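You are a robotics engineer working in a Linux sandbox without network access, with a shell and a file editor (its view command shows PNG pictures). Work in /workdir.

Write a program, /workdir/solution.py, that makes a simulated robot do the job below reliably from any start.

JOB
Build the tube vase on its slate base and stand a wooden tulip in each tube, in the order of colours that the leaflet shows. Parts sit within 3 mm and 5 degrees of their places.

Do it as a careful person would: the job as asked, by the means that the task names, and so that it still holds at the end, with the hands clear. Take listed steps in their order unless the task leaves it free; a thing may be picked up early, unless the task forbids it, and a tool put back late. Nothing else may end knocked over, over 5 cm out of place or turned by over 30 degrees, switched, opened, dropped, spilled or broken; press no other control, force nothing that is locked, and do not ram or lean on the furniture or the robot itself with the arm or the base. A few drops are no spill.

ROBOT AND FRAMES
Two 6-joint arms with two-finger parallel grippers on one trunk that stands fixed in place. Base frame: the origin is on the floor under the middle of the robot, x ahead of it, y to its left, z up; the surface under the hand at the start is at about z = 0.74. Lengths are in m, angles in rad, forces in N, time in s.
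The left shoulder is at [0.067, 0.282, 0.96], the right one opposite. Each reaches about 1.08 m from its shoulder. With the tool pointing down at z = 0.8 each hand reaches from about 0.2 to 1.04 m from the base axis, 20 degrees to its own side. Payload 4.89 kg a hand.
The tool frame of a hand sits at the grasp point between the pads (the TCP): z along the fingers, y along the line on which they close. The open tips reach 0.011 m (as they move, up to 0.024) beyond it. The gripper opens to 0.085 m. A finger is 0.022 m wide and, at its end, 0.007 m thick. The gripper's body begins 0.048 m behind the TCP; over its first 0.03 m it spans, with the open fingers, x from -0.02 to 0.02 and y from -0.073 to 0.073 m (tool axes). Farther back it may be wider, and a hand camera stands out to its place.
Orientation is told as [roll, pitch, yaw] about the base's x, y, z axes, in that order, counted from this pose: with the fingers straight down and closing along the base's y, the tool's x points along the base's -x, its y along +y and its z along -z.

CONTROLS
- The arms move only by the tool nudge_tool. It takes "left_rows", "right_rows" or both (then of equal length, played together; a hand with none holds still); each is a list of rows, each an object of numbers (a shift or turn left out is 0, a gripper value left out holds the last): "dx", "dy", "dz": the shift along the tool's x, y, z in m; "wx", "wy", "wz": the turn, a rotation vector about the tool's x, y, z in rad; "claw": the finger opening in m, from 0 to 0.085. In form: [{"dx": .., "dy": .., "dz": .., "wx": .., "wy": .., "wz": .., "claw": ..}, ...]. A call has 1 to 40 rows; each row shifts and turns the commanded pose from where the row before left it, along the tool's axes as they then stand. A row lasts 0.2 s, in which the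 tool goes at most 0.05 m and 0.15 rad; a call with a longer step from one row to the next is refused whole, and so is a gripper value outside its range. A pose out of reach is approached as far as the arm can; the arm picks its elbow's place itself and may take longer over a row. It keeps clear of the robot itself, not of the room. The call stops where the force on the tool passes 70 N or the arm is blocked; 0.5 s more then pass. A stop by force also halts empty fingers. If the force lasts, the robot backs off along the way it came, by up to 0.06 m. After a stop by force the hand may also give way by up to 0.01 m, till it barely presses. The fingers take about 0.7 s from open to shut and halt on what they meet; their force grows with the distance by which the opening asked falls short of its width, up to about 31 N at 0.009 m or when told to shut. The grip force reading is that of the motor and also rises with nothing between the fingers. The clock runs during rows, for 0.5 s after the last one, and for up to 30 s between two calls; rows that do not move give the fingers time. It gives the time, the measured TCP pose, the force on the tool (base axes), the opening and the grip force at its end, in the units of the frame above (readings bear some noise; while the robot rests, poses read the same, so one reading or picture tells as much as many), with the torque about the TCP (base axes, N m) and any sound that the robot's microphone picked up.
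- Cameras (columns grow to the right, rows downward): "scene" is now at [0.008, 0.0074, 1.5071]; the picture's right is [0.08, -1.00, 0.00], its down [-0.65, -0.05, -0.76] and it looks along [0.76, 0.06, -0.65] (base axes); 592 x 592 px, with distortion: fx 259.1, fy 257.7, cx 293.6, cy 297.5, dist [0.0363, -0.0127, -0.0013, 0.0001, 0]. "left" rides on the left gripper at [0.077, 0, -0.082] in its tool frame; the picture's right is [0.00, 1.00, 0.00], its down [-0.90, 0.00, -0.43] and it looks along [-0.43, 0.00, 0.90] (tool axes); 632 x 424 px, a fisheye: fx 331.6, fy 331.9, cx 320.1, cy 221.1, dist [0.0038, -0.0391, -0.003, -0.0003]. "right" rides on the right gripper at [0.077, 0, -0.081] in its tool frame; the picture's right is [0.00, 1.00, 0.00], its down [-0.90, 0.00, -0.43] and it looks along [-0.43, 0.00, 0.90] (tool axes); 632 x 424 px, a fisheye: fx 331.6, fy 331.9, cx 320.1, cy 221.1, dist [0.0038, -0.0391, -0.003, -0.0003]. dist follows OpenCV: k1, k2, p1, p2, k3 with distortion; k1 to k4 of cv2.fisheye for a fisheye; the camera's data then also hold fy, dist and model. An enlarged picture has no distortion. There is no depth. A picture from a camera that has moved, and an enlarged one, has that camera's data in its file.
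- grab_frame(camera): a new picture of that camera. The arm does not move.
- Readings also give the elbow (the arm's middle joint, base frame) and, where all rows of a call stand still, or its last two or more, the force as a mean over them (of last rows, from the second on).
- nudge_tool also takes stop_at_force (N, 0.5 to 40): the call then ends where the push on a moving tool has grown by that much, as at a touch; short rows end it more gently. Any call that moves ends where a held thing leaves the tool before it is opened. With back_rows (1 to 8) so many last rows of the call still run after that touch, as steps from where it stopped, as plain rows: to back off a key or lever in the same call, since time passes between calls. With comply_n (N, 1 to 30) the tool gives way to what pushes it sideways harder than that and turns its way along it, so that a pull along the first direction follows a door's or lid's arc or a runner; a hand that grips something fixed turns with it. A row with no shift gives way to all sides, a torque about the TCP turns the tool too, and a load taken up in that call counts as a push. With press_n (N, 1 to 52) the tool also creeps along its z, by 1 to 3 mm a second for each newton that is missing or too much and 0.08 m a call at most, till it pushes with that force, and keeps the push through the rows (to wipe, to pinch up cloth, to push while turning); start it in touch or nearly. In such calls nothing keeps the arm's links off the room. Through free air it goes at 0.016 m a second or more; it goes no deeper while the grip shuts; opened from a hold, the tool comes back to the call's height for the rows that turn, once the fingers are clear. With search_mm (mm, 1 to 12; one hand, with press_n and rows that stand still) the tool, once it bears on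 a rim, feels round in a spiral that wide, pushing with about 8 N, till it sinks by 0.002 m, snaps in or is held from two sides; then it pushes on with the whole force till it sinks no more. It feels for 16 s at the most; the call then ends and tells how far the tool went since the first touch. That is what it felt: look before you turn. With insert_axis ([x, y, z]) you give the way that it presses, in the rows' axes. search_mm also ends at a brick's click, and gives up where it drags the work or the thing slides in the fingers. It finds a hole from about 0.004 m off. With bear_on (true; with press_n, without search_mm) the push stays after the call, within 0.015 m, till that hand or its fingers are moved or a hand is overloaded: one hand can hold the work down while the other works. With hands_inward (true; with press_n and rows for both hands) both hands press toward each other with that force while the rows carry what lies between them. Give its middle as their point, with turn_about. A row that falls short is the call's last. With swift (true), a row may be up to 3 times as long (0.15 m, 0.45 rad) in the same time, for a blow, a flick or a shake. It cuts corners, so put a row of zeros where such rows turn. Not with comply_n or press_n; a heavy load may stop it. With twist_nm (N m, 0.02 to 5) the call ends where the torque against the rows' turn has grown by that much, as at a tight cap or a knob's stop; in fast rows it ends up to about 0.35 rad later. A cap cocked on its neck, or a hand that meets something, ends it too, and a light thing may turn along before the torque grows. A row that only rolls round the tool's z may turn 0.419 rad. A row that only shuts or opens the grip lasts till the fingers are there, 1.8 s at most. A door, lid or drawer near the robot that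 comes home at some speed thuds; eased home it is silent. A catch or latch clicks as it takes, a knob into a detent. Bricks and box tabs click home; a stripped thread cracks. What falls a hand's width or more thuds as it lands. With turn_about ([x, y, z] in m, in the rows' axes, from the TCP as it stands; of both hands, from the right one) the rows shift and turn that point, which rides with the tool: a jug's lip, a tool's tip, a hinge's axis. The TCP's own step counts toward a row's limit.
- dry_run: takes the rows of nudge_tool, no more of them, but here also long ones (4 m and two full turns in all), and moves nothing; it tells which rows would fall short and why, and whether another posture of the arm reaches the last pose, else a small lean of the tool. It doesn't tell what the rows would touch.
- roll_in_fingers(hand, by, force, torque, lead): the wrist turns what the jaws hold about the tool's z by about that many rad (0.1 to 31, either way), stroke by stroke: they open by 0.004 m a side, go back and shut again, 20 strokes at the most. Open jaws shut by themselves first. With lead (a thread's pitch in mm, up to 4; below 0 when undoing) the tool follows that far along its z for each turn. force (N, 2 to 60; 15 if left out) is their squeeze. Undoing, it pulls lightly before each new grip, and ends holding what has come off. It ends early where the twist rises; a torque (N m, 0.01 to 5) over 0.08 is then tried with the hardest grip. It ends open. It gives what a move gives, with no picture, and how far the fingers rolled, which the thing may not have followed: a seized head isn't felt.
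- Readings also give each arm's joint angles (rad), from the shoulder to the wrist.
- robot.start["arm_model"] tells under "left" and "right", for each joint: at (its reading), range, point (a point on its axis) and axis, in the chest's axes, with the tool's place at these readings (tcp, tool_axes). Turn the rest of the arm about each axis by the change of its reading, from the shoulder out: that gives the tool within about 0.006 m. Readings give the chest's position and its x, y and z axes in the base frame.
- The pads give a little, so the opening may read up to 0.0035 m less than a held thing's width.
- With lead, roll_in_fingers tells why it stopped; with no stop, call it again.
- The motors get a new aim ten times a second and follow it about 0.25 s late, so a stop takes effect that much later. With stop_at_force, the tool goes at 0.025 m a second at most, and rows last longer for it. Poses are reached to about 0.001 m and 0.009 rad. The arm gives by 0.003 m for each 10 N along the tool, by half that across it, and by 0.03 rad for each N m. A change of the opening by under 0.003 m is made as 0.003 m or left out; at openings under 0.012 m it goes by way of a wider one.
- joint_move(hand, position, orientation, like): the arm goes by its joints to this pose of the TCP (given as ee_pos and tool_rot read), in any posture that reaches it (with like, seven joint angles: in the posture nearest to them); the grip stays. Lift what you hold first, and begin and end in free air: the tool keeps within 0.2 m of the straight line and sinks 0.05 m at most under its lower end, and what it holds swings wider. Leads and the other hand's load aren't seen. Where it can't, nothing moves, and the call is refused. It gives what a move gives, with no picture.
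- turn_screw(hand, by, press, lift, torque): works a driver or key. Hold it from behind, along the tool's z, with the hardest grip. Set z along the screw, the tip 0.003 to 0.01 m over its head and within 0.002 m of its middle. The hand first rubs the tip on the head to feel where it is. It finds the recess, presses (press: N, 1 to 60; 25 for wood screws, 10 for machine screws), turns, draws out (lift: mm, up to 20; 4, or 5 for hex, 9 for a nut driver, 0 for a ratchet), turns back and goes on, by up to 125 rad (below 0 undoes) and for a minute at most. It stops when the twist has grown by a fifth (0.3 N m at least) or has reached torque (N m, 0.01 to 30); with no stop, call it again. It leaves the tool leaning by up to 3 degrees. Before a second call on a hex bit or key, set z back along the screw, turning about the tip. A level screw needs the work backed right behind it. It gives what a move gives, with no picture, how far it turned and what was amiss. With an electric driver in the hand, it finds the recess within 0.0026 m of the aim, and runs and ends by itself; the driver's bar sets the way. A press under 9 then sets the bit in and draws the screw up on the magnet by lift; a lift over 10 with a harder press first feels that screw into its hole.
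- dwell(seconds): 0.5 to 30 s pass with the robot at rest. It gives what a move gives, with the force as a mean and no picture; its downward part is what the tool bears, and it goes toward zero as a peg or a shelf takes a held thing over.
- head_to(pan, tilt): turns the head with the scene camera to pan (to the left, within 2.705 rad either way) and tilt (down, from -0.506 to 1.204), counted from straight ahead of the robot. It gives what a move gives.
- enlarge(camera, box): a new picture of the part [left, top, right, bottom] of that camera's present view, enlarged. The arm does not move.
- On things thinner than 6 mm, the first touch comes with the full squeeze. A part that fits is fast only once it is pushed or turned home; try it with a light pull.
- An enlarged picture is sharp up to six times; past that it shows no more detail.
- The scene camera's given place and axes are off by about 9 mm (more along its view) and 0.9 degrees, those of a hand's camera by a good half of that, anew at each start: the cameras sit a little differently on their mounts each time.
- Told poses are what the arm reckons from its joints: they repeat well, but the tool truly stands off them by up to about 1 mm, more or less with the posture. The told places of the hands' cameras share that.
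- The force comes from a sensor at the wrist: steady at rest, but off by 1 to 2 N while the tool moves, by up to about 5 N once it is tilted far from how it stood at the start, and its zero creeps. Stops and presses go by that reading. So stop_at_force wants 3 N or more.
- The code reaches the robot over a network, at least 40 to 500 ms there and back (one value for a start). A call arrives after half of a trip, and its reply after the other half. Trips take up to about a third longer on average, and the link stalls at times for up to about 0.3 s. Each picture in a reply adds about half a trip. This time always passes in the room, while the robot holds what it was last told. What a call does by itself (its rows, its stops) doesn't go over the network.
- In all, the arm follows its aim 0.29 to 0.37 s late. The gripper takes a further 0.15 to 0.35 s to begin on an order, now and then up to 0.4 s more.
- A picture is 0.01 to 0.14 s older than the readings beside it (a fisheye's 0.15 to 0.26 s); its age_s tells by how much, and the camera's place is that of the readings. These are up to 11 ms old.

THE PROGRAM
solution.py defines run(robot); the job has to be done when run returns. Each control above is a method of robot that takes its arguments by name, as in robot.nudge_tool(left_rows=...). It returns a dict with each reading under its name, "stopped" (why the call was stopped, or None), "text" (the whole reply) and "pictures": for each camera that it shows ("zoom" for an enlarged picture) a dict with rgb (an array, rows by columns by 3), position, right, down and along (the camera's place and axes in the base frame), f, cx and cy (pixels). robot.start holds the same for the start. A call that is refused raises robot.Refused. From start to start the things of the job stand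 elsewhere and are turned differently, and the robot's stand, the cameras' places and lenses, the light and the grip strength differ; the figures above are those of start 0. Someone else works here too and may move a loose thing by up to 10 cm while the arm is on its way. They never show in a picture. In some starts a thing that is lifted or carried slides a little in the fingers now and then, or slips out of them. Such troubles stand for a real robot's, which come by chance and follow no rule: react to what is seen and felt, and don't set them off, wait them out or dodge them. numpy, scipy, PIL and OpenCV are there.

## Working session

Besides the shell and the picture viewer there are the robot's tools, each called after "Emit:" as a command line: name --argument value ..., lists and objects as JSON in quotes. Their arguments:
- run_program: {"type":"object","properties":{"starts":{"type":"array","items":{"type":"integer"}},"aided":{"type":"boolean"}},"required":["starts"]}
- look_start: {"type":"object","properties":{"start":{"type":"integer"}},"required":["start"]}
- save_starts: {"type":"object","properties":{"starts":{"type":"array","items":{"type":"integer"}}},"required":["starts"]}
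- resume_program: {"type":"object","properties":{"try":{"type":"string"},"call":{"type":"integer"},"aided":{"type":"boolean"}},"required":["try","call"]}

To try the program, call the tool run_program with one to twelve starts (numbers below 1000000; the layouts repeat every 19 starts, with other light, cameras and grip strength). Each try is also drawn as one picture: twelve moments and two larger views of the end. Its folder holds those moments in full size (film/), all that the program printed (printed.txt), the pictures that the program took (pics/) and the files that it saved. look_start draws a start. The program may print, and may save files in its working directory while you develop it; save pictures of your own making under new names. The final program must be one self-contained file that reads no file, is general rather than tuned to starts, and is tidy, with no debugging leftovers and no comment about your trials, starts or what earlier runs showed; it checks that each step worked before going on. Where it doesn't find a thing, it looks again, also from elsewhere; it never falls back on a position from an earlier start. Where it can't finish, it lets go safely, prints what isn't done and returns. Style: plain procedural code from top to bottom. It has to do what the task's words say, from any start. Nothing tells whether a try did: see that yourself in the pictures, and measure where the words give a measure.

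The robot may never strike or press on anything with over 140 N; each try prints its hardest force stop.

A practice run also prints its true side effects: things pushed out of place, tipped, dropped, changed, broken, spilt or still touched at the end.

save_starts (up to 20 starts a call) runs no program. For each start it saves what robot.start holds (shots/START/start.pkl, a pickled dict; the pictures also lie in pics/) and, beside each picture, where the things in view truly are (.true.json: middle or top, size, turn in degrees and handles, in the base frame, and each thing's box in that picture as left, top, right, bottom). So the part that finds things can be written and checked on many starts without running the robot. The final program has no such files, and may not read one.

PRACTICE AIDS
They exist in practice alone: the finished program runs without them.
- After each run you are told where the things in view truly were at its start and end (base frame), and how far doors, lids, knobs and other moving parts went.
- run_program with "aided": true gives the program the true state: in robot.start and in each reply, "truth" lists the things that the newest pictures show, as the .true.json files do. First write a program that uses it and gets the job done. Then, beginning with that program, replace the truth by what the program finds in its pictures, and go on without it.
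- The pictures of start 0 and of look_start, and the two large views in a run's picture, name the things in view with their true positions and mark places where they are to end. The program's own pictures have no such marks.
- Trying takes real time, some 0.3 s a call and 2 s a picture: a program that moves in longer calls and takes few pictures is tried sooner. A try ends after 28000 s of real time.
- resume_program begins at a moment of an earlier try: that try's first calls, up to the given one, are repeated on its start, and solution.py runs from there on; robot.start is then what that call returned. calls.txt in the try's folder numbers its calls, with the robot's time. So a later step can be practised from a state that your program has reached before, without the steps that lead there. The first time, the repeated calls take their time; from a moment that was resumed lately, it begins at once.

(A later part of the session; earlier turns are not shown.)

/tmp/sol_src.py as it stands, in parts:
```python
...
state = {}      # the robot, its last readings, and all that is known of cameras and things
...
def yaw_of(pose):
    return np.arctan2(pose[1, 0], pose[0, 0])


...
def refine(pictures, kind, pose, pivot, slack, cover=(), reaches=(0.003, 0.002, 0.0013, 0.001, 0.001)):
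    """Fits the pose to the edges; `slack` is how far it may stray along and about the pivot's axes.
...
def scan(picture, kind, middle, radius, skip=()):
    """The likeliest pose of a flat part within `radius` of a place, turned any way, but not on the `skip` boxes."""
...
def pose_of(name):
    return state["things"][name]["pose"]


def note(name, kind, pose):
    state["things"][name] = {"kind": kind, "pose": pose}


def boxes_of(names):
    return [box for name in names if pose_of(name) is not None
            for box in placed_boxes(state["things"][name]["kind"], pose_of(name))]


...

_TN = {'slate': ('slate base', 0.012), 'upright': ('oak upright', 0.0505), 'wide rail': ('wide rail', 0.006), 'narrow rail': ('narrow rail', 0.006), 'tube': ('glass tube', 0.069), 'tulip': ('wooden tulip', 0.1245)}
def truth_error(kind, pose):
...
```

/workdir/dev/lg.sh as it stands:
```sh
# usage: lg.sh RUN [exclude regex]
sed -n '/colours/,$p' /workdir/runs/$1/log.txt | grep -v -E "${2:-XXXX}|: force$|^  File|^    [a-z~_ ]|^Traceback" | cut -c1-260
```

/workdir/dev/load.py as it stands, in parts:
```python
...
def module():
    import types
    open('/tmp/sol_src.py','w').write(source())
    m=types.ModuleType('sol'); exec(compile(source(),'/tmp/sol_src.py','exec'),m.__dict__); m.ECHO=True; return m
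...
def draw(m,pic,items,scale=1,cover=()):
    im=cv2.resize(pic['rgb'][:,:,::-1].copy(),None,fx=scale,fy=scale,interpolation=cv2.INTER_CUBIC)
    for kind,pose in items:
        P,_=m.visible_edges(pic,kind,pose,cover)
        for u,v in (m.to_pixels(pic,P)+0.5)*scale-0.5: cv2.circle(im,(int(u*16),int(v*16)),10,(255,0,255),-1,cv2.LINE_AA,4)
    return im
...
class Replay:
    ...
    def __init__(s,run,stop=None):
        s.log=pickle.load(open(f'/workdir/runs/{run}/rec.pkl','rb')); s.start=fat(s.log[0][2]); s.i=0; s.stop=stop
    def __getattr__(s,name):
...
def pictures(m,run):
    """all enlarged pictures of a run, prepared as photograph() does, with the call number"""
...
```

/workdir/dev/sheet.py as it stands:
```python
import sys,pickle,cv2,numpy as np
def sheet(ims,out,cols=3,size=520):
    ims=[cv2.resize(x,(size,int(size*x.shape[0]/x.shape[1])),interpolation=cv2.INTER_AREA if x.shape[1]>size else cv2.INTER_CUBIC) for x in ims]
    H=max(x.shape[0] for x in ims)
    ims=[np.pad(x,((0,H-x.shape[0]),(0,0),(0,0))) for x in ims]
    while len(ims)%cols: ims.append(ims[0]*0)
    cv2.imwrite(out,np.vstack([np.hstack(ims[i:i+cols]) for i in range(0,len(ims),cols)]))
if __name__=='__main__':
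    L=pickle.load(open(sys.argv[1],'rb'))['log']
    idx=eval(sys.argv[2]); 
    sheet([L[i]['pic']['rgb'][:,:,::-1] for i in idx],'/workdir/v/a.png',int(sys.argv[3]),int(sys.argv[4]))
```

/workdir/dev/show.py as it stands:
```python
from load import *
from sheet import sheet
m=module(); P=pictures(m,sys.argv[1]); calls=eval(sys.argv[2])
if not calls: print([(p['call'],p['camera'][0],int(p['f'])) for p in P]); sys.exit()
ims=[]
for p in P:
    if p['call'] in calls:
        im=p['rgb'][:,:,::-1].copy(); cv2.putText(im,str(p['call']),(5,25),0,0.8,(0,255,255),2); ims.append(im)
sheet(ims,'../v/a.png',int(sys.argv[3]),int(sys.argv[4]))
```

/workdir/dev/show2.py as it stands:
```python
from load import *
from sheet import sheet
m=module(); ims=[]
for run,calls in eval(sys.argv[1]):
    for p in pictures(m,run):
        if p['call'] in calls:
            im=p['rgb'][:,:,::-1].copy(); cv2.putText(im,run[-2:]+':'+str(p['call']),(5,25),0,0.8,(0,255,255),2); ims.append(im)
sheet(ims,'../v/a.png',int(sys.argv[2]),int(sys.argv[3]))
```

```bash
cd /workdir/dev; python show2.py "[('012_start47',[3,4,5,37,38]),('012_start53',[3,4,5,6,8,10,12]),('012_start39',[40,41,42])]" 4 400; python show.py 012_start53 "[]"; python show.py 012_start47 "[]"
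```

```text
[(5, 's', 700), (6, 's', 1253), (7, 's', 820), (9, 'l', 392), (11, 'l', 352), (13, 'l', 323), (15, 'l', 475), (17, 'l', 434), (19, 'l', 317), (21, 'l', 594), (23, 'r', 391), (25, 'r', 383), (27, 'r', 392), (29, 'r', 505), (31, 'r', 351), (33, 'r', 318), (35, 'r', 618)]
[(5, 's', 699), (6, 's', 785), (7, 's', 1290), (8, 's', 835), (10, 'l', 368), (12, 'l', 428), (14, 'l', 409), (16, 'l', 534), (18, 'l', 475), (20, 'l', 351), (22, 'l', 669), (24, 'r', 370), (26, 'r', 428), (28, 'r', 412), (30, 'r', 509), (32, 'r', 444), (34, 'r', 353), (36, 'r', 737), (37, 's', 3684), (38, 'r', 2357), (39, 's', 3684), (40, 'r', 2256), (41, 's', 800), (42, 'l', 427), (43, 'r', 492), (44, 'l', 1757), (45, 'r', 1602), (46, 's', 2953), (47, 'l', 2334), (48, 'r', 2357), (49, 's', 3512), (50, 'l', 2357), (51, 'r', 2357), (52, 's', 3692), (53, 'l', 2357), (54, 'r', 2357), (55, 's', 3512), (56, 'l', 1815), (57, 'r', 1886), (58, 's', 2896), (59, 's', 1077), (60, 'l', 672), (61, 's', 1024), (62, 's', 3684), (64, 'l', 758), (71, 's', 440), (72, 's', 1189), (73, 'l', 222), (74, 'l', 562), (75, 'r', 291), (76, 'r', 659)]
```

View /workdir/v/a.png

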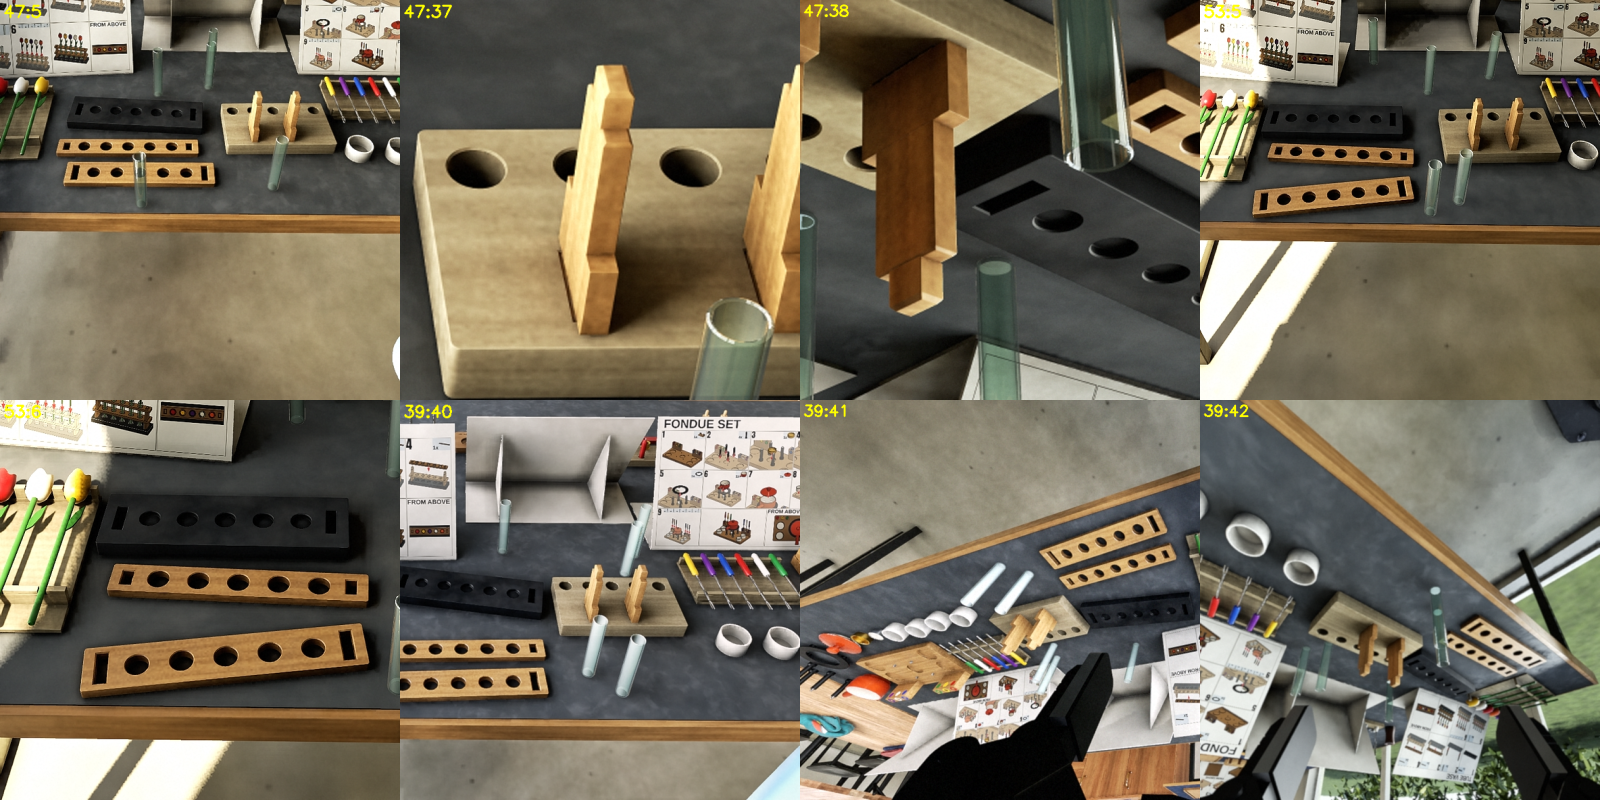

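```bash
cd /workdir/dev; cat > r1.py <<'E'
from load import *
from sheet import sheet
ims=[]
for run in sys.argv[1:]:
    m=module(); P=pictures(m,run)
    rp=Replay(run)
    tr=[t for t in P[0]['truth'] if t['name'] in('slate base','wide rail','narrow rail','oak upright') or 'block' in t['name'] or 'stand' in t['name']]
    print(run,[(t['name'],t['centre'],t['yaw']) for t in tr])
    st=pickle.load(open(f'/workdir/runs/{run}/state.pkl','rb'))
    print({k:(np.round(v['pose'][:3,3],4),round(np.degrees(m.yaw_of(v['pose'])),1)) for k,v in st['things'].items() if k in m.FLAT})
    p=P[0]; place=np.array([0.75,-0.05,0.74])
    for kind in m.FLAT:
        others=m.boxes_of(n for n in m.FLAT if n!=kind and n in m.state['things'])
        pose,score=m.scan(p,kind,place,0.42,others)
        share=m.refine([p],kind,pose,pose,np.array([0.01,0.01,0.02,0.01,0.01,0.1]),others)[1]
        print(kind,np.round(pose[:3,3],3),round(np.degrees(m.yaw_of(pose))),score,share)
        if score>0.22 and share>0.35: m.note(kind,kind,pose)
    ims.append(draw(m,p,[(k,m.pose_of(k)) for k in m.FLAT if k in m.state['things']],1))
sheet(ims,'../v/a.png',2,800)
E
python r1.py 012_start47 012_start53
```

```text
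012_start47 [('slate base', [0.832, 0.08, 0.752], -93.0), ('oak upright', [0.756, -0.184, 0.822], -89.0), ('oak upright', [0.758, -0.264, 0.822], -89.0), ('wide rail', [0.658, 0.061, 0.746], -90.0), ('narrow rail', [0.732, 0.091, 0.746], -90.0)]
{'wide rail': (array([0.6582, 0.0616, 0.7396]), np.float64(0.1)), 'narrow rail': (array([0.7323, 0.0921, 0.7396]), np.float64(0.4)), 'slate': (array([0.8322, 0.0806, 0.7396]), np.float64(-3.2)), 'block': (array([ 0.7885, -0.1939,  0.7396]), np.float64(1.3))}
wide rail [0.66 0.08 0.74] 0 0.45503753 0.645757
narrow rail [0.734 0.112 0.74 ] 0 0.51674455 0.63200974
slate [0.834 0.1   0.74 ] -4 0.48664257 0.5536605
block [ 0.788 -0.218  0.74 ] 0 0.40458375 0.32071993
012_start53 [('slate base', [0.772, 0.116, 0.752], -91.0), ('oak upright', [0.699, -0.187, 0.822], -88.0), ('oak upright', [0.702, -0.267, 0.822], -88.0), ('wide rail', [0.572, 0.098, 0.746], -83.0), ('narrow rail', [0.678, 0.092, 0.746], -93.0)]
{'wide rail': (array([0.574 , 0.0989, 0.7424]), np.float64(6.8)), 'narrow rail': (array([0.7203, 0.0865, 0.7424]), np.float64(-2.4)), 'slate': (array([0.804 , 0.1238, 0.7424]), np.float64(-0.6)), 'block': (array([ 0.7663, -0.2388,  0.7424]), np.float64(2.0))}
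wide rail [0.606 0.09  0.74 ] 6 0.4598354 0.8239687
narrow rail [0.714 0.082 0.74 ] -4 0.43955353 0.71789163
slate [0.812 0.106 0.74 ] -2 0.4310677 0.6939603
block [ 0.77  -0.262  0.74 ] 0 0.28826082 0.6162227
```

View /workdir/v/a.png

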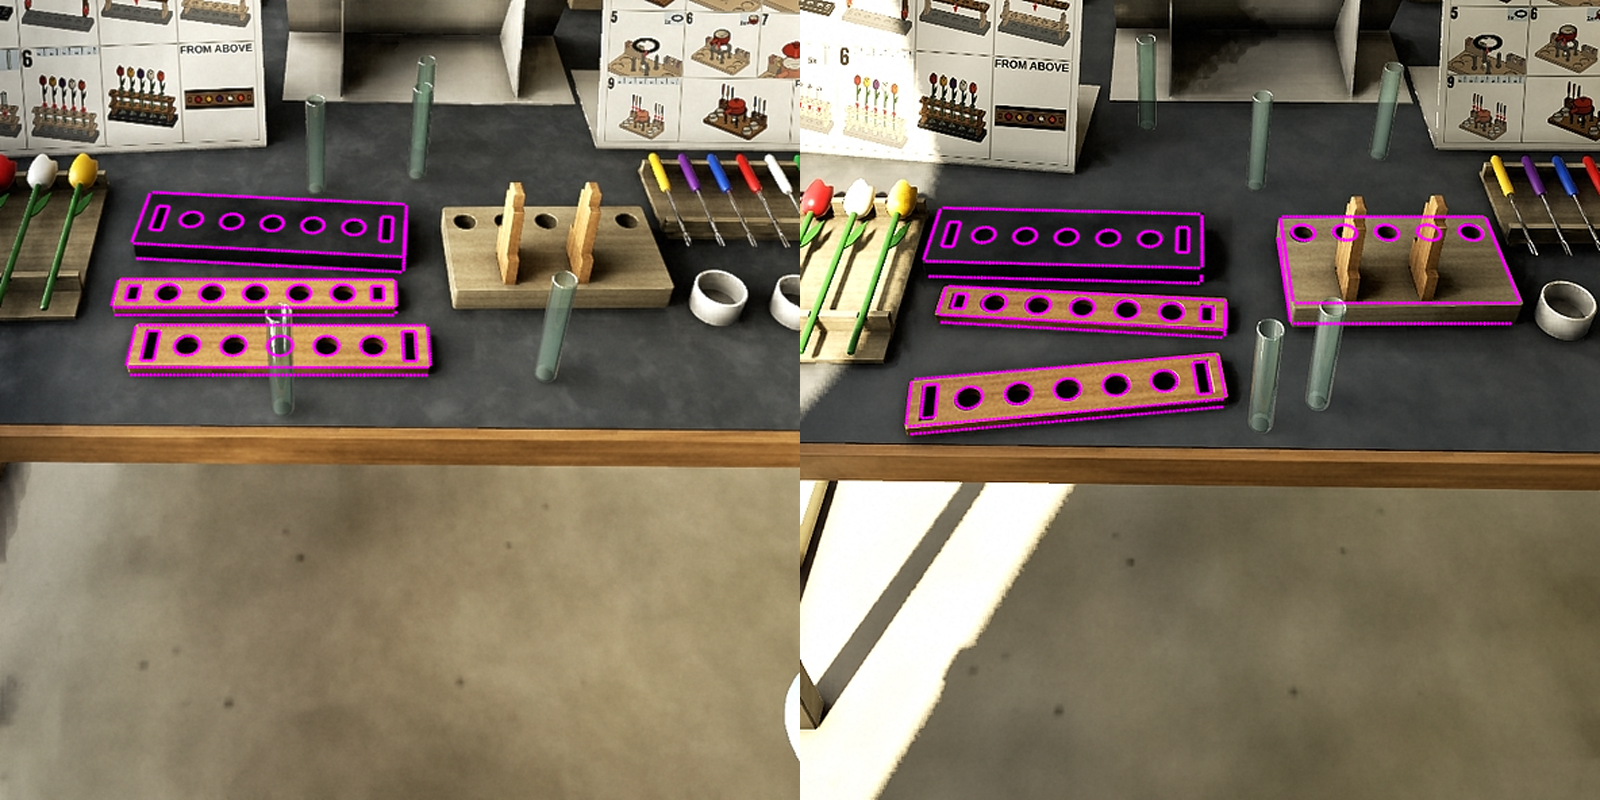

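```bash
cd /workdir; sh dev/lg.sh 012_start0 "side| place |plan|lowered|vase|gap|astray|spot|snapshot|watch" | cut -c1-210 | head -90
```

```text
#61 colours [[90 9 7] [105 30 4] [153 146 127] [154 113 13] [25 6 28]] [0 3 4 2 1] [0.317 0.3671 0.267 0.217 0.4173]
#79 hold second upright [-0.422 1.435 1.057 0.7781 3.198 -2.17] 0.9107 [0.8639 0.7513] E(-0.9 -0.0 1.5 tilt 0) E(-1.6 1.4 2.5 tilt 0)
#84 hold second upright [0.8411 -0.3187 -0.9654 -0.4622 -0.0456 -0.7844] 0.9434 [1.005 0.874] E(-1.4 1.5 1.7 tilt 0) E(-0.5 1.3 0.8 tilt 0)
#91 hold second upright [-0.2246 -0.0386 0.0507 -0.145 -4.105 0.0948] 0.9688 [0.9475 0.8239] E(-0.2 1.8 1.4 tilt 0) E(-0.3 1.7 1.5 tilt 0)
#91 misfit 0.2458 0.5836 0.003445
#94 placed second upright E(-0.2 1.8 0.9 tilt 0)
#113 hold first upright [1.168 1.337 -6.036 0.7158 -14.24 -1.721] 0.8993 [0.6254 0.8464] E(-1.0 0.4 6.8 tilt 1) E(0.5 1.9 0.7 tilt 1)
#118 hold first upright [-1.273 -0.2411 -6.354 -2.734 -14.46 -0.9079] 0.936 [0.7581 0.8681] E(0.2 2.0 7.6 tilt 1) E(-0.5 1.6 1.3 tilt 1)
#125 hold first upright [0.2233 -0.1585 -0.0998 -0.3006 -7.253 0.139] 0.9372 [1.024 0.8902] E(-0.7 1.1 0.9 tilt 0) E(-0.2 1.0 0.8 tilt 0)
#125 misfit 0.478 10.88 0.009256
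   #126 t=222 the right tool went since the first touch: [0.0009, -0.001, -0.001]
#126 searched [1.4 -1.4 -11.4] [-2.4 0 6.8]
#129 hold first upright [-0.0693 0.5384 1.167 -0.5386 23.4 -1.034] 0.9381 [0.9909 0.8621] E(0.6 1.3 -0.7 tilt 1) E(-0.5 1.7 0.5 tilt 1)
#129 misfit 0.5071 0.6524 0.006076
#132 placed first upright E(-1.2 2.0 0.9 tilt 0)
#153 hold wide rail [-0.1036 0.3969 0.0361 -4.255 -0.2465 1.887] 0.8316 [0.7381 0.6418] E(-0.3 1.8 0.5 tilt 0) E(-0.0 1.9 0.5 tilt 0)
#156 hold wide rail [0.2693 0.1026 0.2102 -3.968 -2.349 1.751] 0.8171 [0.8276 0.7196] E(0.0 2.0 0.8 tilt 0) E(0.1 1.7 1.0 tilt 0)
#163 hold wide rail [-0.0375 -0.2057 -0.5786 -0.3826 3.02 0.5571] 0.8386 [0.8958 0.779] E(-0.2 1.8 0.7 tilt 0) E(-0.4 1.8 0.2 tilt 0)
#163 misfit 0.8602 -0.1465 0.001793
#166 placed wide rail E(-0.3 1.7 0.3 tilt 0)
#187 hold narrow rail [0.4284 0.6293 -0.1436 -3.148 -0.2082 3.362] 0.8302 [0.7664 0.6664] E(-0.1 2.6 0.3 tilt 0) E(0.5 2.2 0.2 tilt 0)
#190 hold narrow rail [-0.2752 -0.3777 0.1806 -1.845 0.5471 0.4244] 0.8028 [0.7942 0.6906] E(-0.0 1.9 0.4 tilt 0) E(-0.4 2.1 0.5 tilt 0)
#197 hold narrow rail [0.2778 0.0995 -0.0689 -0.8717 1.359 -0.3854] 0.8318 [0.8066 0.7014] E(-0.6 2.4 0.3 tilt 0) E(-0.4 2.2 0.3 tilt 0)
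#197 misfit 0.7262 -0.08014 0.005825
#200 placed narrow rail E(-1.1 2.5 0.3 tilt 0)
#220 hold tube 1 [1.143 0.1398 0.3478 -3.001 7.077 0.0093] 0.763 [0.3151 0.274] E(-0.6 0.6 0.2 tilt 1) E(-0.1 1.1 0.5 tilt 1)
#225 hold tube 1 [-0.6342 -0.2414 0.4929 -2.873 -3.91 -0.0024] 0.7862 [0.3503 0.3046] E(-0.1 1.7 1.2 tilt 0) E(0.0 1.2 1.7 tilt 0)
#233 hold tube 1 [-0.1883 0.2748 0.3488 0.1067 14.86 0.0016] 0.796 [0.3568 0.3102] E(-0.0 0.9 1.4 tilt 0) E(-1.0 0.3 1.7 tilt 0)
#233 misfit 1.461 1.052 0.0153
#236 placed tube 1 E(0.6 0.2 0.4 tilt 0)
#255 hold tube 4 [-0.1027 -0.2114 1.066 -2.147 2.236 0.0009] 0.7339 [0.3671 0.3192] E(-0.8 1.3 0.3 tilt 1) E(-0.7 0.9 1.4 tilt 1)
#260 hold tube 4 [0.7515 0.5356 -0.3061 -1.836 2.973 0.0152] 0.7744 [0.3828 0.3329] E(-0.6 0.6 1.7 tilt 1) E(-0.5 1.3 1.3 tilt 1)
#268 hold tube 4 [0.208 -0.0437 0.1358 -0.1133 13.52 0.0001] 0.7553 [0.3845 0.3343] E(-0.1 2.2 1.2 tilt 0) E(-0.5 1.7 1.3 tilt 0)
#268 misfit 0.3587 0.4541 0.01197
#271 placed tube 4 E(-1.0 1.3 0.3 tilt 0)
   #286 t=498 stopped in row 5 (right hand): the held thing left the tool; the commanded pose is now the measured one
#286 TROUBLE the right hand was stopped: stopped in row 5 (right hand): the held thing left the tool; the commanded pose is now the measured one E(71.6 -0.6 71.5 tilt 31)
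#298 TRUTH (([0.802 0.095 0.827] -163 0) ([0.567 -0.292 0.809] -15 0) ([0.808 0.047 0.827] 39 0) ([1.011 -0.11 0.809] 21 0) ([0.846 -0.295 0.779] -126 65)) was [0.9091 -0.311 0.8095]
#298 SKIPPED tube 3
#316 hold tube 2 [0.7758 -0.4333 0.5033 -3.217 4.576 -0.014] 0.7038 [0.3982 0.3463] E(-1.0 1.1 0.6 tilt 0) E(-0.2 1.1 1.1 tilt 0)
#321 hold tube 2 [0.3225 0.6489 0.0635 -2.155 1.267 0.0171] 0.7267 [0.3999 0.3477] E(0.3 0.7 1.1 tilt 0) E(0.0 1.2 1.2 tilt 0)
#329 hold tube 2 [0.1544 0.1616 0.1915 -0.3695 14.32 0.0049] 0.7671 [0.4162 0.3619] E(-0.2 2.0 1.2 tilt 0) E(-0.7 1.6 1.4 tilt 0)
#329 misfit 1.006 0.4004 0.01104
#332 placed tube 2 E(-0.4 1.5 0.3 tilt 0)
#351 hold tube 5 [0.7169 0.0981 -0.542 -1.965 -16.08 -0.03] 0.7465 [0.4374 0.3801] E(-1.1 -0.0 1.3 tilt 2) E(-0.0 1.3 0.8 tilt 2)
#356 hold tube 5 [-0.6932 0.461 0.3174 -1.705 -3.879 0.0117] 0.773 [0.4202 0.3654] E(0.2 1.0 1.2 tilt 0) E(-0.4 0.8 1.5 tilt 0)
#364 hold tube 5 [0.0575 -0.1978 0.345 -0.4551 10.58 -0.0013] 0.7742 [0.4179 0.3493] E(-0.4 1.5 1.1 tilt 0) E(-0.6 0.9 1.5 tilt 0)
#364 misfit 0.259 1.16 0.009849
#367 placed tube 5 E(-0.8 0.6 0.3 tilt 0)
#387 hold tulip 5 [-0.4146 -0.9701 0.6475 -0.5746 -14.41 0.0135] 0.592 [0.2904 0.2389] E(-0.1 4.5 -3.0 tilt 6) E(-0.0 3.5 -2.3 tilt 6)
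#391 hold tulip 5 [-0.4052 -0.3118 -0.8753 -0.405 -5.342 0.0099] 0.5442 [0.3271 0.2845] E(0.5 3.6 -2.3 tilt 6) E(0.3 3.2 -3.2 tilt 6)
#398 hold tulip 5 [-1.789 -1.163 -0.5885 -1.211 2.621 0.0334] 0.6534 [0.5046 0.451] E(0.7 2.6 -6.6 tilt 0) E(-1.0 1.3 -7.2 tilt 0)
#398 misfit 1.985 105.9 0.002139
#401 hold tulip 5 [1.209 0.0669 9.817 0.2884 11.52 -0.0093] 0.8125 [0.4326 0.4956] E(-0.8 1.6 -7.4 tilt 0) E(0.1 1.7 2.5 tilt 0)
#401 misfit 2.1 -3.336 0.01086
#404 placed tulip 5 E(8.7 2.2 3.9 tilt 4)
#424 hold tulip 4 [-0.512 -2.372 0.0395 -1.338 14.22 0.0341] 0.7811 [0.3461 0.2573] E(1.4 3.9 -6.9 tilt 1) E(0.1 1.6 -6.9 tilt 1)
#428 hold tulip 4 [0.0541 0 -2.368 0.0593 -13.88 0.0011] 0.6311 [0.3328 0.311] E(1.1 0.9 -7.3 tilt 0) E(1.5 0.8 -9.7 tilt 0)
#436 hold tulip 4 [2.042 -0.1894 -25.56 0.1655 -91.82 0.0131] 0.7941 [0.1775 0.5032] E(0.8 0.8 -9.5 tilt 1) E(5.4 -0.2 -35.1 tilt 1)
#436 misfit 16.38 -29.57 0.09261
#440 hold tulip 4 [-1.105 0.5128 -8.372 0.0516 110.3 -0.026] 0.6313 [0.237 0.3466] E(2.2 0.5 -34.7 tilt 6) E(-4.8 2.2 -42.6 tilt 6)
#445 hold tulip 4 [0.4492 -0.2793 1.773 -0.0925 2.524 0.001] 0.7169 [0.3635 0.3607] E(0.5 1.3 -43.8 tilt 0) E(0.7 0.9 -42.0 tilt 0)
#449 hold tulip 4 [-0.4897 -0.03 -2.778 -0.0283 -11.56 -0.0023] 0.7125 [0.4057 0.3528] E(0.4 1.1 -41.6 tilt 0) E(0.6 1.0 -44.4 tilt 0)
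#457 hold tulip 4 [-2.374 -0.0094 -1.133 -0.1312 14.24 0.0049] 0.7318 [0.1666 0.0537] E(-0.5 1.7 -43.6 tilt 1) E(-3.8 2.3 -44.7 tilt 1)
#457 misfit 6.944 -5.731 0.01902
#461 hold tulip 4 [2.002 0.0355 -0.1612 0.08 -12.81 -0.0111] 0.7222 [0.3816 0.3523] E(-2.7 1.4 -45.2 tilt 0) E(0.1 1.0 -45.4 tilt 0)
#465 hold tulip 4 [-0.068 0.0932 -0.1339 0.0378 -9.03 0.0041] 0.6765 [0.3607 0.3137] E(0.1 0.9 -45.3 tilt 1) E(0.6 0.9 -45.5 tilt 1)
#472 hold tulip 4 [1.1 -0.2421 2.133 -0.5178 -22.98 -0.0069] 0.6756 [0.2871 -0.0247] E(0.2 1.7 -45.7 tilt 1) E(2.7 1.0 -43.6 tilt 1)
#472 misfit 6.057 -2.652 0.02294
#473 TROUBLE the tulip 4 does not go down to its seat E(108.9 -17.8 -3.5 tilt 1)
   #478 t=843 heard: thud, thud
#485 TRUTH (([0.706 0.318 0.77] -88 90) ([0.709 0.218 0.77] -88 90) ([0.703 0.418 0.77] -88 90) ([1.055 -0.127 0.752] 61 88) ([0.813 -0.097 0.882] -5 4)) was [0.7048 0.2696 0.7693]
#485 SKIPPED tulip 4
#504 hold tulip 3 [-0.2829 -0.8395 0.8475 -0.3278 -1.145 -0.0185] 0.5075 [0.2406 0.2092] E(1.5 4.4 -2.6 tilt 7) E(1.1 3.6 -1.8 tilt 7)
#508 hold tulip 3 [-1.339 -0.1111 0.7018 -0.1173 -4.131 0.0003] 0.5329 [0.2332 0.2027] E(1.7 3.5 -1.3 tilt 7) E(0.5 3.6 -0.6 tilt 7)
#515 hold tulip 3 [5.039 -0.9535 10.91 0.1983 38.98 -0.0543] 0.4733 [0.127 0.2283] E(-2.6 3.9 -12.3 tilt 3) E(1.2 2.2 -1.3 tilt 3)
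#515 misfit 2.345 97.97 0.03655
#518 hold tulip 3 [-0.2276 -1.519 0.2369 -0.5589 4.196 -0.0336] 0.5107 [0.2623 0.2281] E(1.0 2.5 -1.5 tilt 3) E(0.5 1.0 -1.3 tilt 3)
#518 misfit 4.008 97.85 0.03886
#521 hold tulip 3 [-0.0348 -1.774 -0.0968 -1.188 8.549 -0.0125] 0.4829 [0.2364 0.2034] E(0.9 1.1 -1.5 tilt 4) E(0.4 -0.7 -1.6 tilt 4)
#521 misfit 6.233 97.75 0.04778
#525 hold tulip 3 [-0.1346 1.588 13.04 -0.6287 -10.68 0.0508] 0.5022 [0.3373 0.339] E(0.8 -0.5 -1.5 tilt 1) E(0.7 1.0 11.6 tilt 1)
#529 hold tulip 3 [-0.673 0.5171 -3.889 -1.604 9.399 0.0101] 0.5119 [0.2359 0.2042] E(0.3 -0.2 11.3 tilt 1) E(-0.4 0.3 7.4 tilt 1)
#536 hold tulip 3 [0.6619 -0.749 -2.993 -0.3895 -3.818 -0.0404] 0.576 [0.3772 0.2698] E(-0.7 1.1 7.1 tilt 1) E(0.0 0.5 4.2 tilt 1)
#536 misfit 0.6833 0.1508 0.004405
#539 placed tulip 3 E(0.9 -1.9 0.2 tilt 3)
#557 hold tulip 2 [-1.569 -1.977 -1.96 -1.57 -3.672 0.0669] 0.7353 [0.4045 0.3777] E(0.0 3.2 -3.9 tilt 0) E(-1.5 1.2 -5.9 tilt 0)
#561 hold tulip 2 [1.316 -0.2725 -0.2783 -0.6269 -0.6085 0.0035] 0.6518 [0.395 0.3631] E(-0.5 1.2 -6.1 tilt 0) E(0.8 0.9 -6.4 tilt 0)
#569 hold tulip 2 [7.473 -0.1829 6.249 -0.5332 -109.9 -0.0301] 0.749 [0.4476 0.5038] E(-0.3 1.1 -6.3 tilt 0) E(10.3 0.6 -0.0 tilt 0)
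#569 misfit 22.68 -2.308 0.1015
```

```bash
cd /workdir; sh dev/lg.sh 011_start38 "side| place |plan|vase|astray|spot|snapshot|watch" | sed -n '/tulip/,$p' | cut -c1-210 | sed -n '1,40p'; cat runs/011_start38/printed.txt | tail -30 | cut -c1-300
```

```text
#405 hold tulip 5 2 [8.508 0.2158 1.635 -0.3471 -108.9 0.0046] 0.7825 E(1.6 0.9 -2.5 tilt 0) E(10.9 2.1 -0.8 tilt 0)
#408 hold tulip 5 2 [0.2363 0.1282 2.222 -1.78 -70.59 0.0238] 0.708 E(10.5 -1.2 -2.4 tilt 7) E(11.3 -1.2 0.5 tilt 7)
#411 hold tulip 5 2 [0.5386 -0.3282 -0.8711 -0.2716 62.51 -0.005] 0.7178 E(10.6 -3.2 -0.1 tilt 11) E(10.6 -3.6 -1.5 tilt 11)
#416 hold tulip 5 3 [-11.1 -0.1354 1.527 1.789 120.2 -0.1316] 0.7912 E(10.6 -3.7 -0.5 tilt 7) E(-0.4 1.0 -0.1 tilt 7)
#421 lowered [-0.3625 0.6799] [0.6496 -0.7738 0.9238] [2.6 3.4 0.1] False
#424 hold tulip 5 3 [1.321 0.3511 -0.5841 -0.7266 -5.277 -0.0089] 0.6318 E(0.0 1.1 -0.6 tilt 0) E(1.4 0.9 -1.2 tilt 0)
#424 misfit 1.62 -0.8067 0.006101
#431 placed tulip 5 E(-2.6 -3.6 -1.4 tilt 4)
#444 gap 0.0078 36.1 [-0.9 -1.2 1.2]
#448 hold tulip 4 2 [9.161 -0.2183 -1.704 0.4355 -119 -0.0392] 0.6291 E(0.6 1.0 -0.2 tilt 0) E(10.8 -1.0 -1.8 tilt 0)
#451 hold tulip 4 2 [-8.705 0.4426 3.581 -0.1591 117.9 0.0129] 0.9324 E(6.3 -8.5 -3.1 tilt 7) E(0.6 0.1 -0.5 tilt 7)
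#454 hold tulip 4 2 [8.488 -0.6359 -3.338 -1.451 -66.14 -0.0821] 0.7555 E(0.1 0.8 -0.4 tilt 0) E(9.1 -1.3 -3.6 tilt 0)
#459 hold tulip 4 3 [-7.532 0.41 4.123 0.35 57.02 -0.0162] 0.6345 E(9.5 -1.1 -5.3 tilt 4) E(1.3 0.7 -1.6 tilt 4)
#464 lowered [-0.4697 0.2467] [0.2718 -0.0857 3.448] [1.9 2.7 0.2] False
#467 hold tulip 4 3 [-0.0551 -0.0937 -0.6329 0.2276 4.35 -0.0168] 0.6114 E(1.1 0.3 -1.2 tilt 1) E(1.0 0.2 -1.8 tilt 1)
#467 misfit 0.8855 -0.06662 0.003381
#474 placed tulip 4 E(-2.5 -3.9 -1.4 tilt 4)
#487 gap 0.0078 35.1 [-0.5 -1.1 0.1]
#491 hold tulip 3 2 [9.162 -0.067 -2.182 0.4703 -51.11 0.0119] 0.7731 E(1.6 0.8 -0.5 tilt 0) E(11.1 -0.7 -2.6 tilt 0)
#494 hold tulip 3 2 [-0.3835 -0.0853 0.9308 0.4264 -2.841 0.0058] 0.7561 E(10.9 -1.4 -3.4 tilt 3) E(10.5 -1.5 -2.5 tilt 3)
#499 hold tulip 3 3 [-9.552 -0.1766 2.296 1.692 42.53 -0.0191] 0.6483 E(11.1 -1.5 -3.2 tilt 3) E(1.2 -0.0 -1.2 tilt 3)
#504 lowered [0.3412 0.3023] [0.5351 -1.088 6.342] [2.3 2.7 -1] False
#507 hold tulip 3 3 [-0.4997 -0.1051 -0.2531 -0.282 3.943 -0.0189] 0.6777 E(1.1 0.2 -0.4 tilt 1) E(0.6 0.1 -0.6 tilt 1)
#507 misfit 1.192 -1.052 0.008548
#514 placed tulip 3 E(-3.1 -2.0 -1.4 tilt 5)
#527 gap 0.0078 35.6 [0 -0.9 0.8]
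#531 hold tulip 2 2 [1.425 -0.1309 0.4321 -1.009 -7.1 0.04] 0.8681 E(1.5 0.8 -3.1 tilt 0) E(2.9 0.4 -2.6 tilt 0)
#536 hold tulip 2 3 [-3.23 -0.1943 2.302 2.33 4.92 -0.0807] 0.7468 E(2.7 0.5 -3.2 tilt 1) E(-0.6 0.9 -0.9 tilt 1)
#541 lowered [-0.78 0.2568] [1.121 -0.8144 6.265] [2.2 3.3 -0.5] False
#544 hold tulip 2 3 [0.1654 -0.2938 -0.0222 2.429 -5.408 -0.0278] 0.7505 E(-0.6 0.1 -0.1 tilt 0) E(-0.5 -0.2 -0.2 tilt 0)
#544 misfit 1.059 -0.8583 0.01117
#551 placed tulip 2 E(-1.9 -4.2 -2.4 tilt 2)
#564 gap 0.0078 35.8 [-0.2 -1 0.8]
#568 hold tulip 1 2 [0.2167 0.0898 1.403 0.0879 2.331 0.0235] 0.9155 E(1.7 0.2 -3.1 tilt 0) E(1.9 0.3 -1.7 tilt 0)
#573 hold tulip 1 3 [-2.344 -0.5998 1.311 0.9634 -2.321 -0.0601] 0.8076 E(1.4 0.7 -1.1 tilt 0) E(-1.0 0.5 0.3 tilt 0)
#578 lowered [0.7151 -1.321] [2.174 -1.378 7.533] [1.6 2.6 -1.1] False
#581 hold tulip 1 3 [1.127 0.4163 -1.282 2.107 -8.124 0.0216] 0.6856 E(-0.7 0.2 -0.4 tilt 0) E(0.5 0.4 -1.7 tilt 0)
#581 misfit 4.124 -1.419 0.0159
#588 placed tulip 1 E(-2.5 -3.5 -1.3 tilt 4)
```

```bash
cd /workdir/dev; python show.py 011_start38 "[]" | tail -c 900; python show.py 012_start40 "[]" | tail -c 900
```

```text
1269), (450, 'l', 384), (451, 's', 1260), (453, 'l', 383), (454, 's', 1278), (456, 's', 1757), (457, 'l', 385), (458, 'r', 889), (459, 's', 1381), (465, 'l', 383), (466, 'r', 1243), (467, 's', 1994), (474, 's', 2042), (476, 'l', 426), (481, 'l', 415), (490, 'l', 381), (491, 's', 1260), (493, 'l', 383), (494, 's', 1260), (496, 's', 1757), (497, 'l', 383), (498, 'r', 908), (499, 's', 1370), (505, 'l', 381), (506, 'r', 1288), (507, 's', 1950), (514, 's', 2066), (516, 'l', 437), (521, 'l', 414), (530, 'l', 388), (531, 's', 1268), (533, 's', 1757), (534, 'l', 388), (535, 'r', 915), (536, 's', 1381), (542, 'l', 388), (543, 'r', 1301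), (544, 's', 1948), (551, 's', 2042), (553, 'l', 441), (558, 'l', 414), (567, 'l', 388), (568, 's', 1259), (570, 's', 1757), (571, 'l', 389), (572, 'r', 926), (573, 's', 1370), (579, 'l', 389), (580, 'r', 1337), (581, 's', 1950), (588, 's', 2042), (590, 's', 799)]
489, 'l', 388), (490, 'r', 233), (494, 'l', 393), (495, 'r', 147), (497, 'r', 482), (498, 'l', 393), (499, 'r', 226), (505, 'l', 392), (506, 'r', 270), (510, 'l', 391), (511, 'r', 147), (515, 'l', 391), (516, 'r', 147), (518, 'r', 389), (519, 'l', 392), (520, 'r', 147), (526, 'l', 390), (527, 'r', 277), (530, 'r', 287), (533, 'l', 459), (538, 'l', 411), (545, 'l', 728), (549, 'l', 385), (550, 'r', 147), (552, 'r', 426), (553, 'l', 381), (554, 'r', 220), (560, 'l', 383), (561, 'r', 374), (564, 'r', 395), (567, 'l', 484), (572, 'l', 416), (579, 'l', 673), (583, 'l', 393), (584, 'r', 147), (586, 'r', 305), (587, 'l', 393), (588, 'r', 147), (594, 'l', 393), (595, 'r', 228), (597, 'l', 392), (598, 'r', 232), (600, 'l', 393), (601, 'r', 232), (604, 'l', 394), (605, 'r', 147), (607, 'r', 306), (608, 'l', 398), (609, 'r', 199), (615, 'l', 393), (616, 'r', 300), (619, 'r', 297), (622, 's', 750)]
```

```bash
cd /workdir/dev; python show2.py "[('011_start38',[481,498,505,506,507,514,588,590]),('012_start40',[533,545,554,561])]" 4 420
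```

```text
(no output)
```

View /workdir/v/a.png

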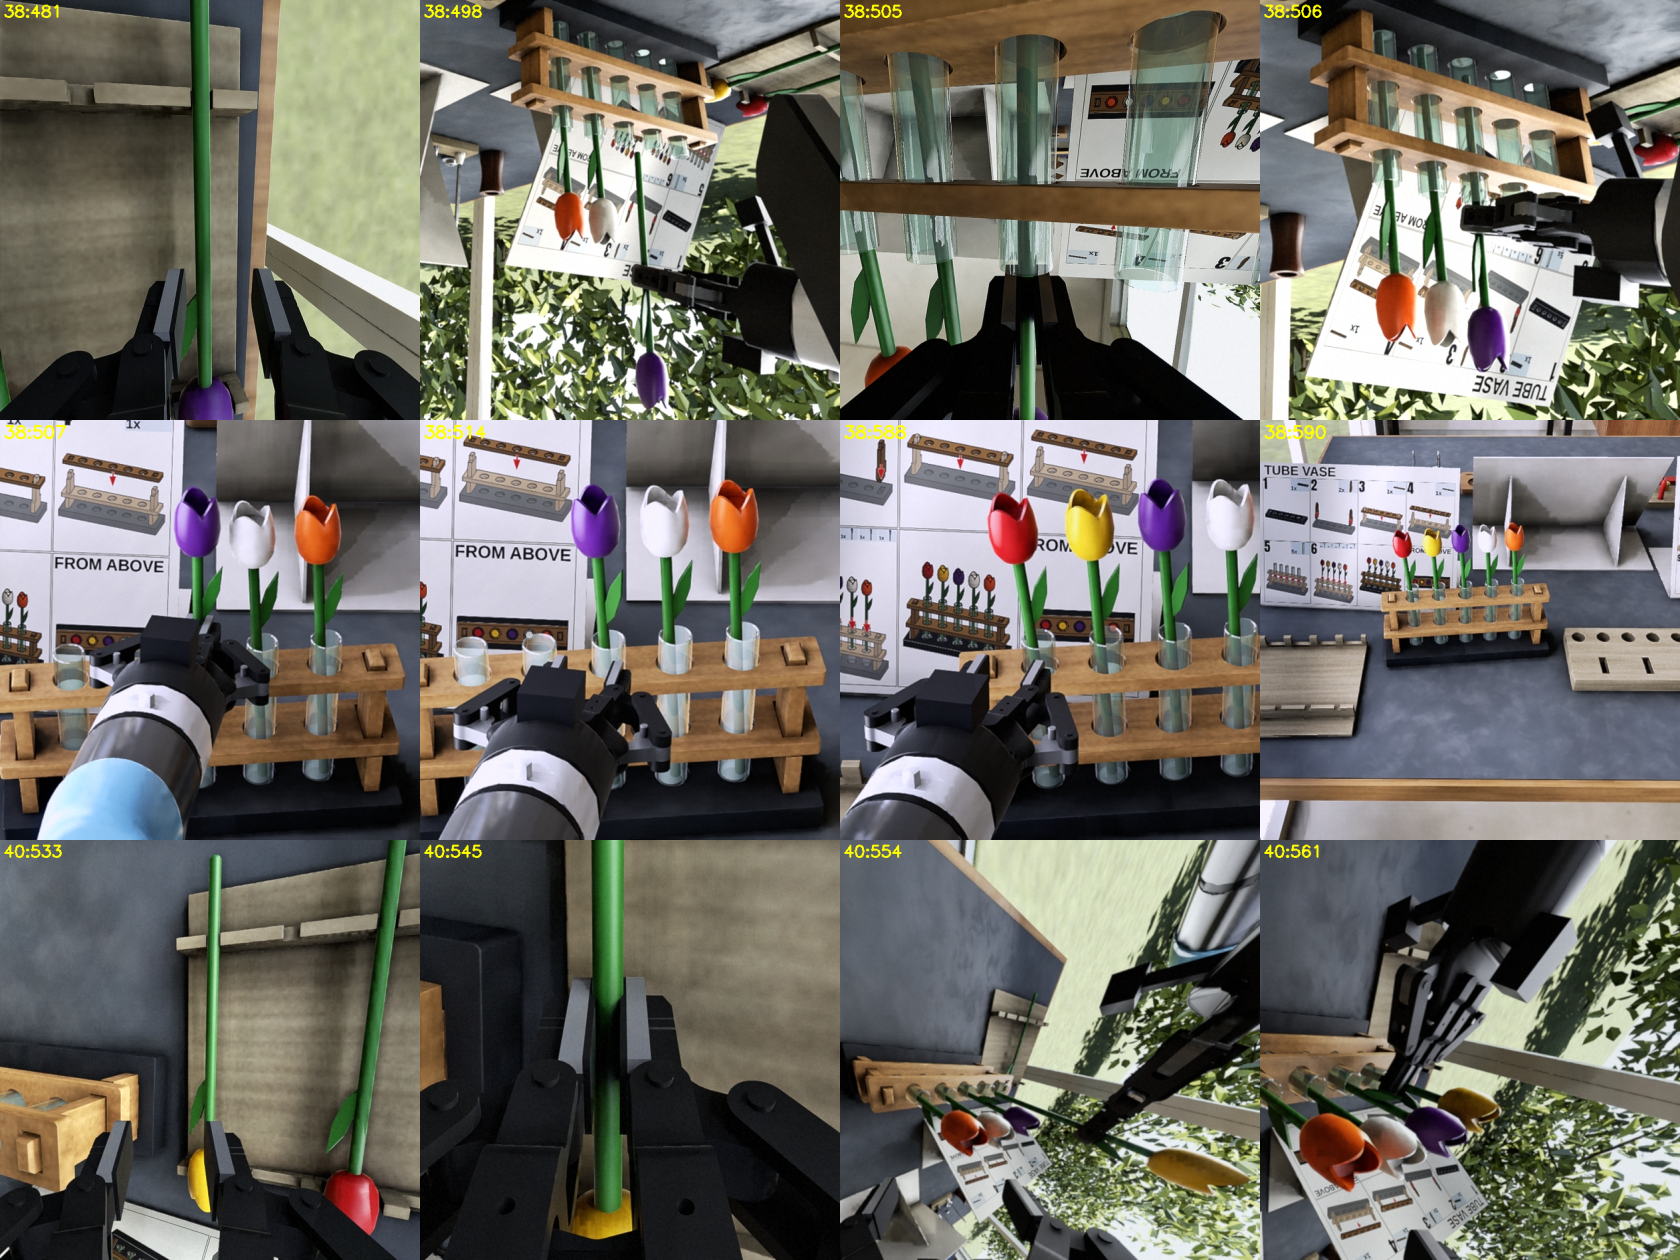

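```bash
cd /workdir/dev; cat > fin.py <<'E'
from load import *
for run in sys.argv[1:]:
    log=pickle.load(open(f'/workdir/runs/{run}/rec.pkl','rb'))
    T=[r['truth'] for _,_,r in log if r.get('truth')][-1]
    tubes=[t for t in T if t['name']=='glass tube']
    print(run)
    for t in sorted([t for t in T if t['name']=='wooden tulip'],key=lambda t:-t['centre'][1]):
        u=min(tubes,key=lambda u:np.linalg.norm(np.subtract(u['centre'],t['centre'])[:2]))
        print('  ',np.round(np.subtract(t['centre'],u['centre'])*1000),'tilt',t['tilt'],'yaw',t['yaw'],'tube tilt',u['tilt'],{k:v for k,v in t.items() if k not in('name','centre','yaw','tilt','box')} if t is T[-1] else '')
print([t for t in T if t['name']=='wooden tulip'][0])
E
python fin.py 012_start40 012_start41 011_start38 011_start44; cat ../start0/pics/000_scene.json | head -c 1500; ls ../start0 ../start0/pics
```

```text
012_start40
   [-2. -4. 59.] tilt 3 yaw -42.0 tube tilt 0 
   [ 5. -2. 59.] tilt 4 yaw -20.0 tube tilt 0 
   [ 2.  3. 59.] tilt 4 yaw -148.0 tube tilt 0 
   [ 5.  1. 59.] tilt 4 yaw -21.0 tube tilt 0 
   [ 5.  3. 59.] tilt 4 yaw -23.0 tube tilt 0 
012_start41
   [ 3. -5. 59.] tilt 4 yaw -50.0 tube tilt 0 
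   [ 5.  1. 59.] tilt 3 yaw -13.0 tube tilt 0 
   [ 1.  3. 59.] tilt 4 yaw -109.0 tube tilt 0 
   [ 5. -2. 59.] tilt 4 yaw -22.0 tube tilt 0 
   [ 5. -2. 59.] tilt 4 yaw -6.0 tube tilt 0 
011_start38
   [ 2.  3. 59.] tilt 4 yaw -84.0 tube tilt 0 
   [ 2.  4. 60.] tilt 2 yaw -84.0 tube tilt 0 
   [ 3.  2. 59.] tilt 5 yaw -114.0 tube tilt 0 
   [ 2.  3. 59.] tilt 4 yaw -83.0 tube tilt 0 
   [ 2.  3. 59.] tilt 4 yaw -102.0 tube tilt 0 
011_start44
   [-1.  3. 59.] tilt 4 yaw -91.0 tube tilt 0 
   [-1.  4. 59.] tilt 4 yaw -84.0 tube tilt 0 
   [-3.  4. 59.] tilt 4 yaw -121.0 tube tilt 0 
   [ 1.  4. 59.] tilt 4 yaw -90.0 tube tilt 0 
   [-3.  3. 59.] tilt 4 yaw -82.0 tube tilt 0 {'size': [0.034, 0.033, 0.249], 'foot_top_z': [0.761, 1.012]}
{'name': 'wooden tulip', 'centre': [0.867, 0.092, 0.886], 'size': [0.034, 0.033, 0.249], 'yaw': -91.0, 'tilt': 4, 'foot_top_z': [0.761, 1.012]}
{"position": [0.008, 0.0074, 1.5071], "right": [0.0779, -0.997, 0.0], "down": [-0.6485, -0.0507, -0.7595], "along": [0.7572, 0.0592, -0.6505], "f": 259.1, "cx": 293.6, "cy": 297.5, "fy": 257.7, "dist": [0.0363, -0.0127, -0.0013, 0.0001, 0], "model": "radial", "age_s": 0.109}../start0:
pics

../start0/pics:
000_left.json
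000_left.png
000_right.json
000_right.png
000_scene.json
000_scene.png
```

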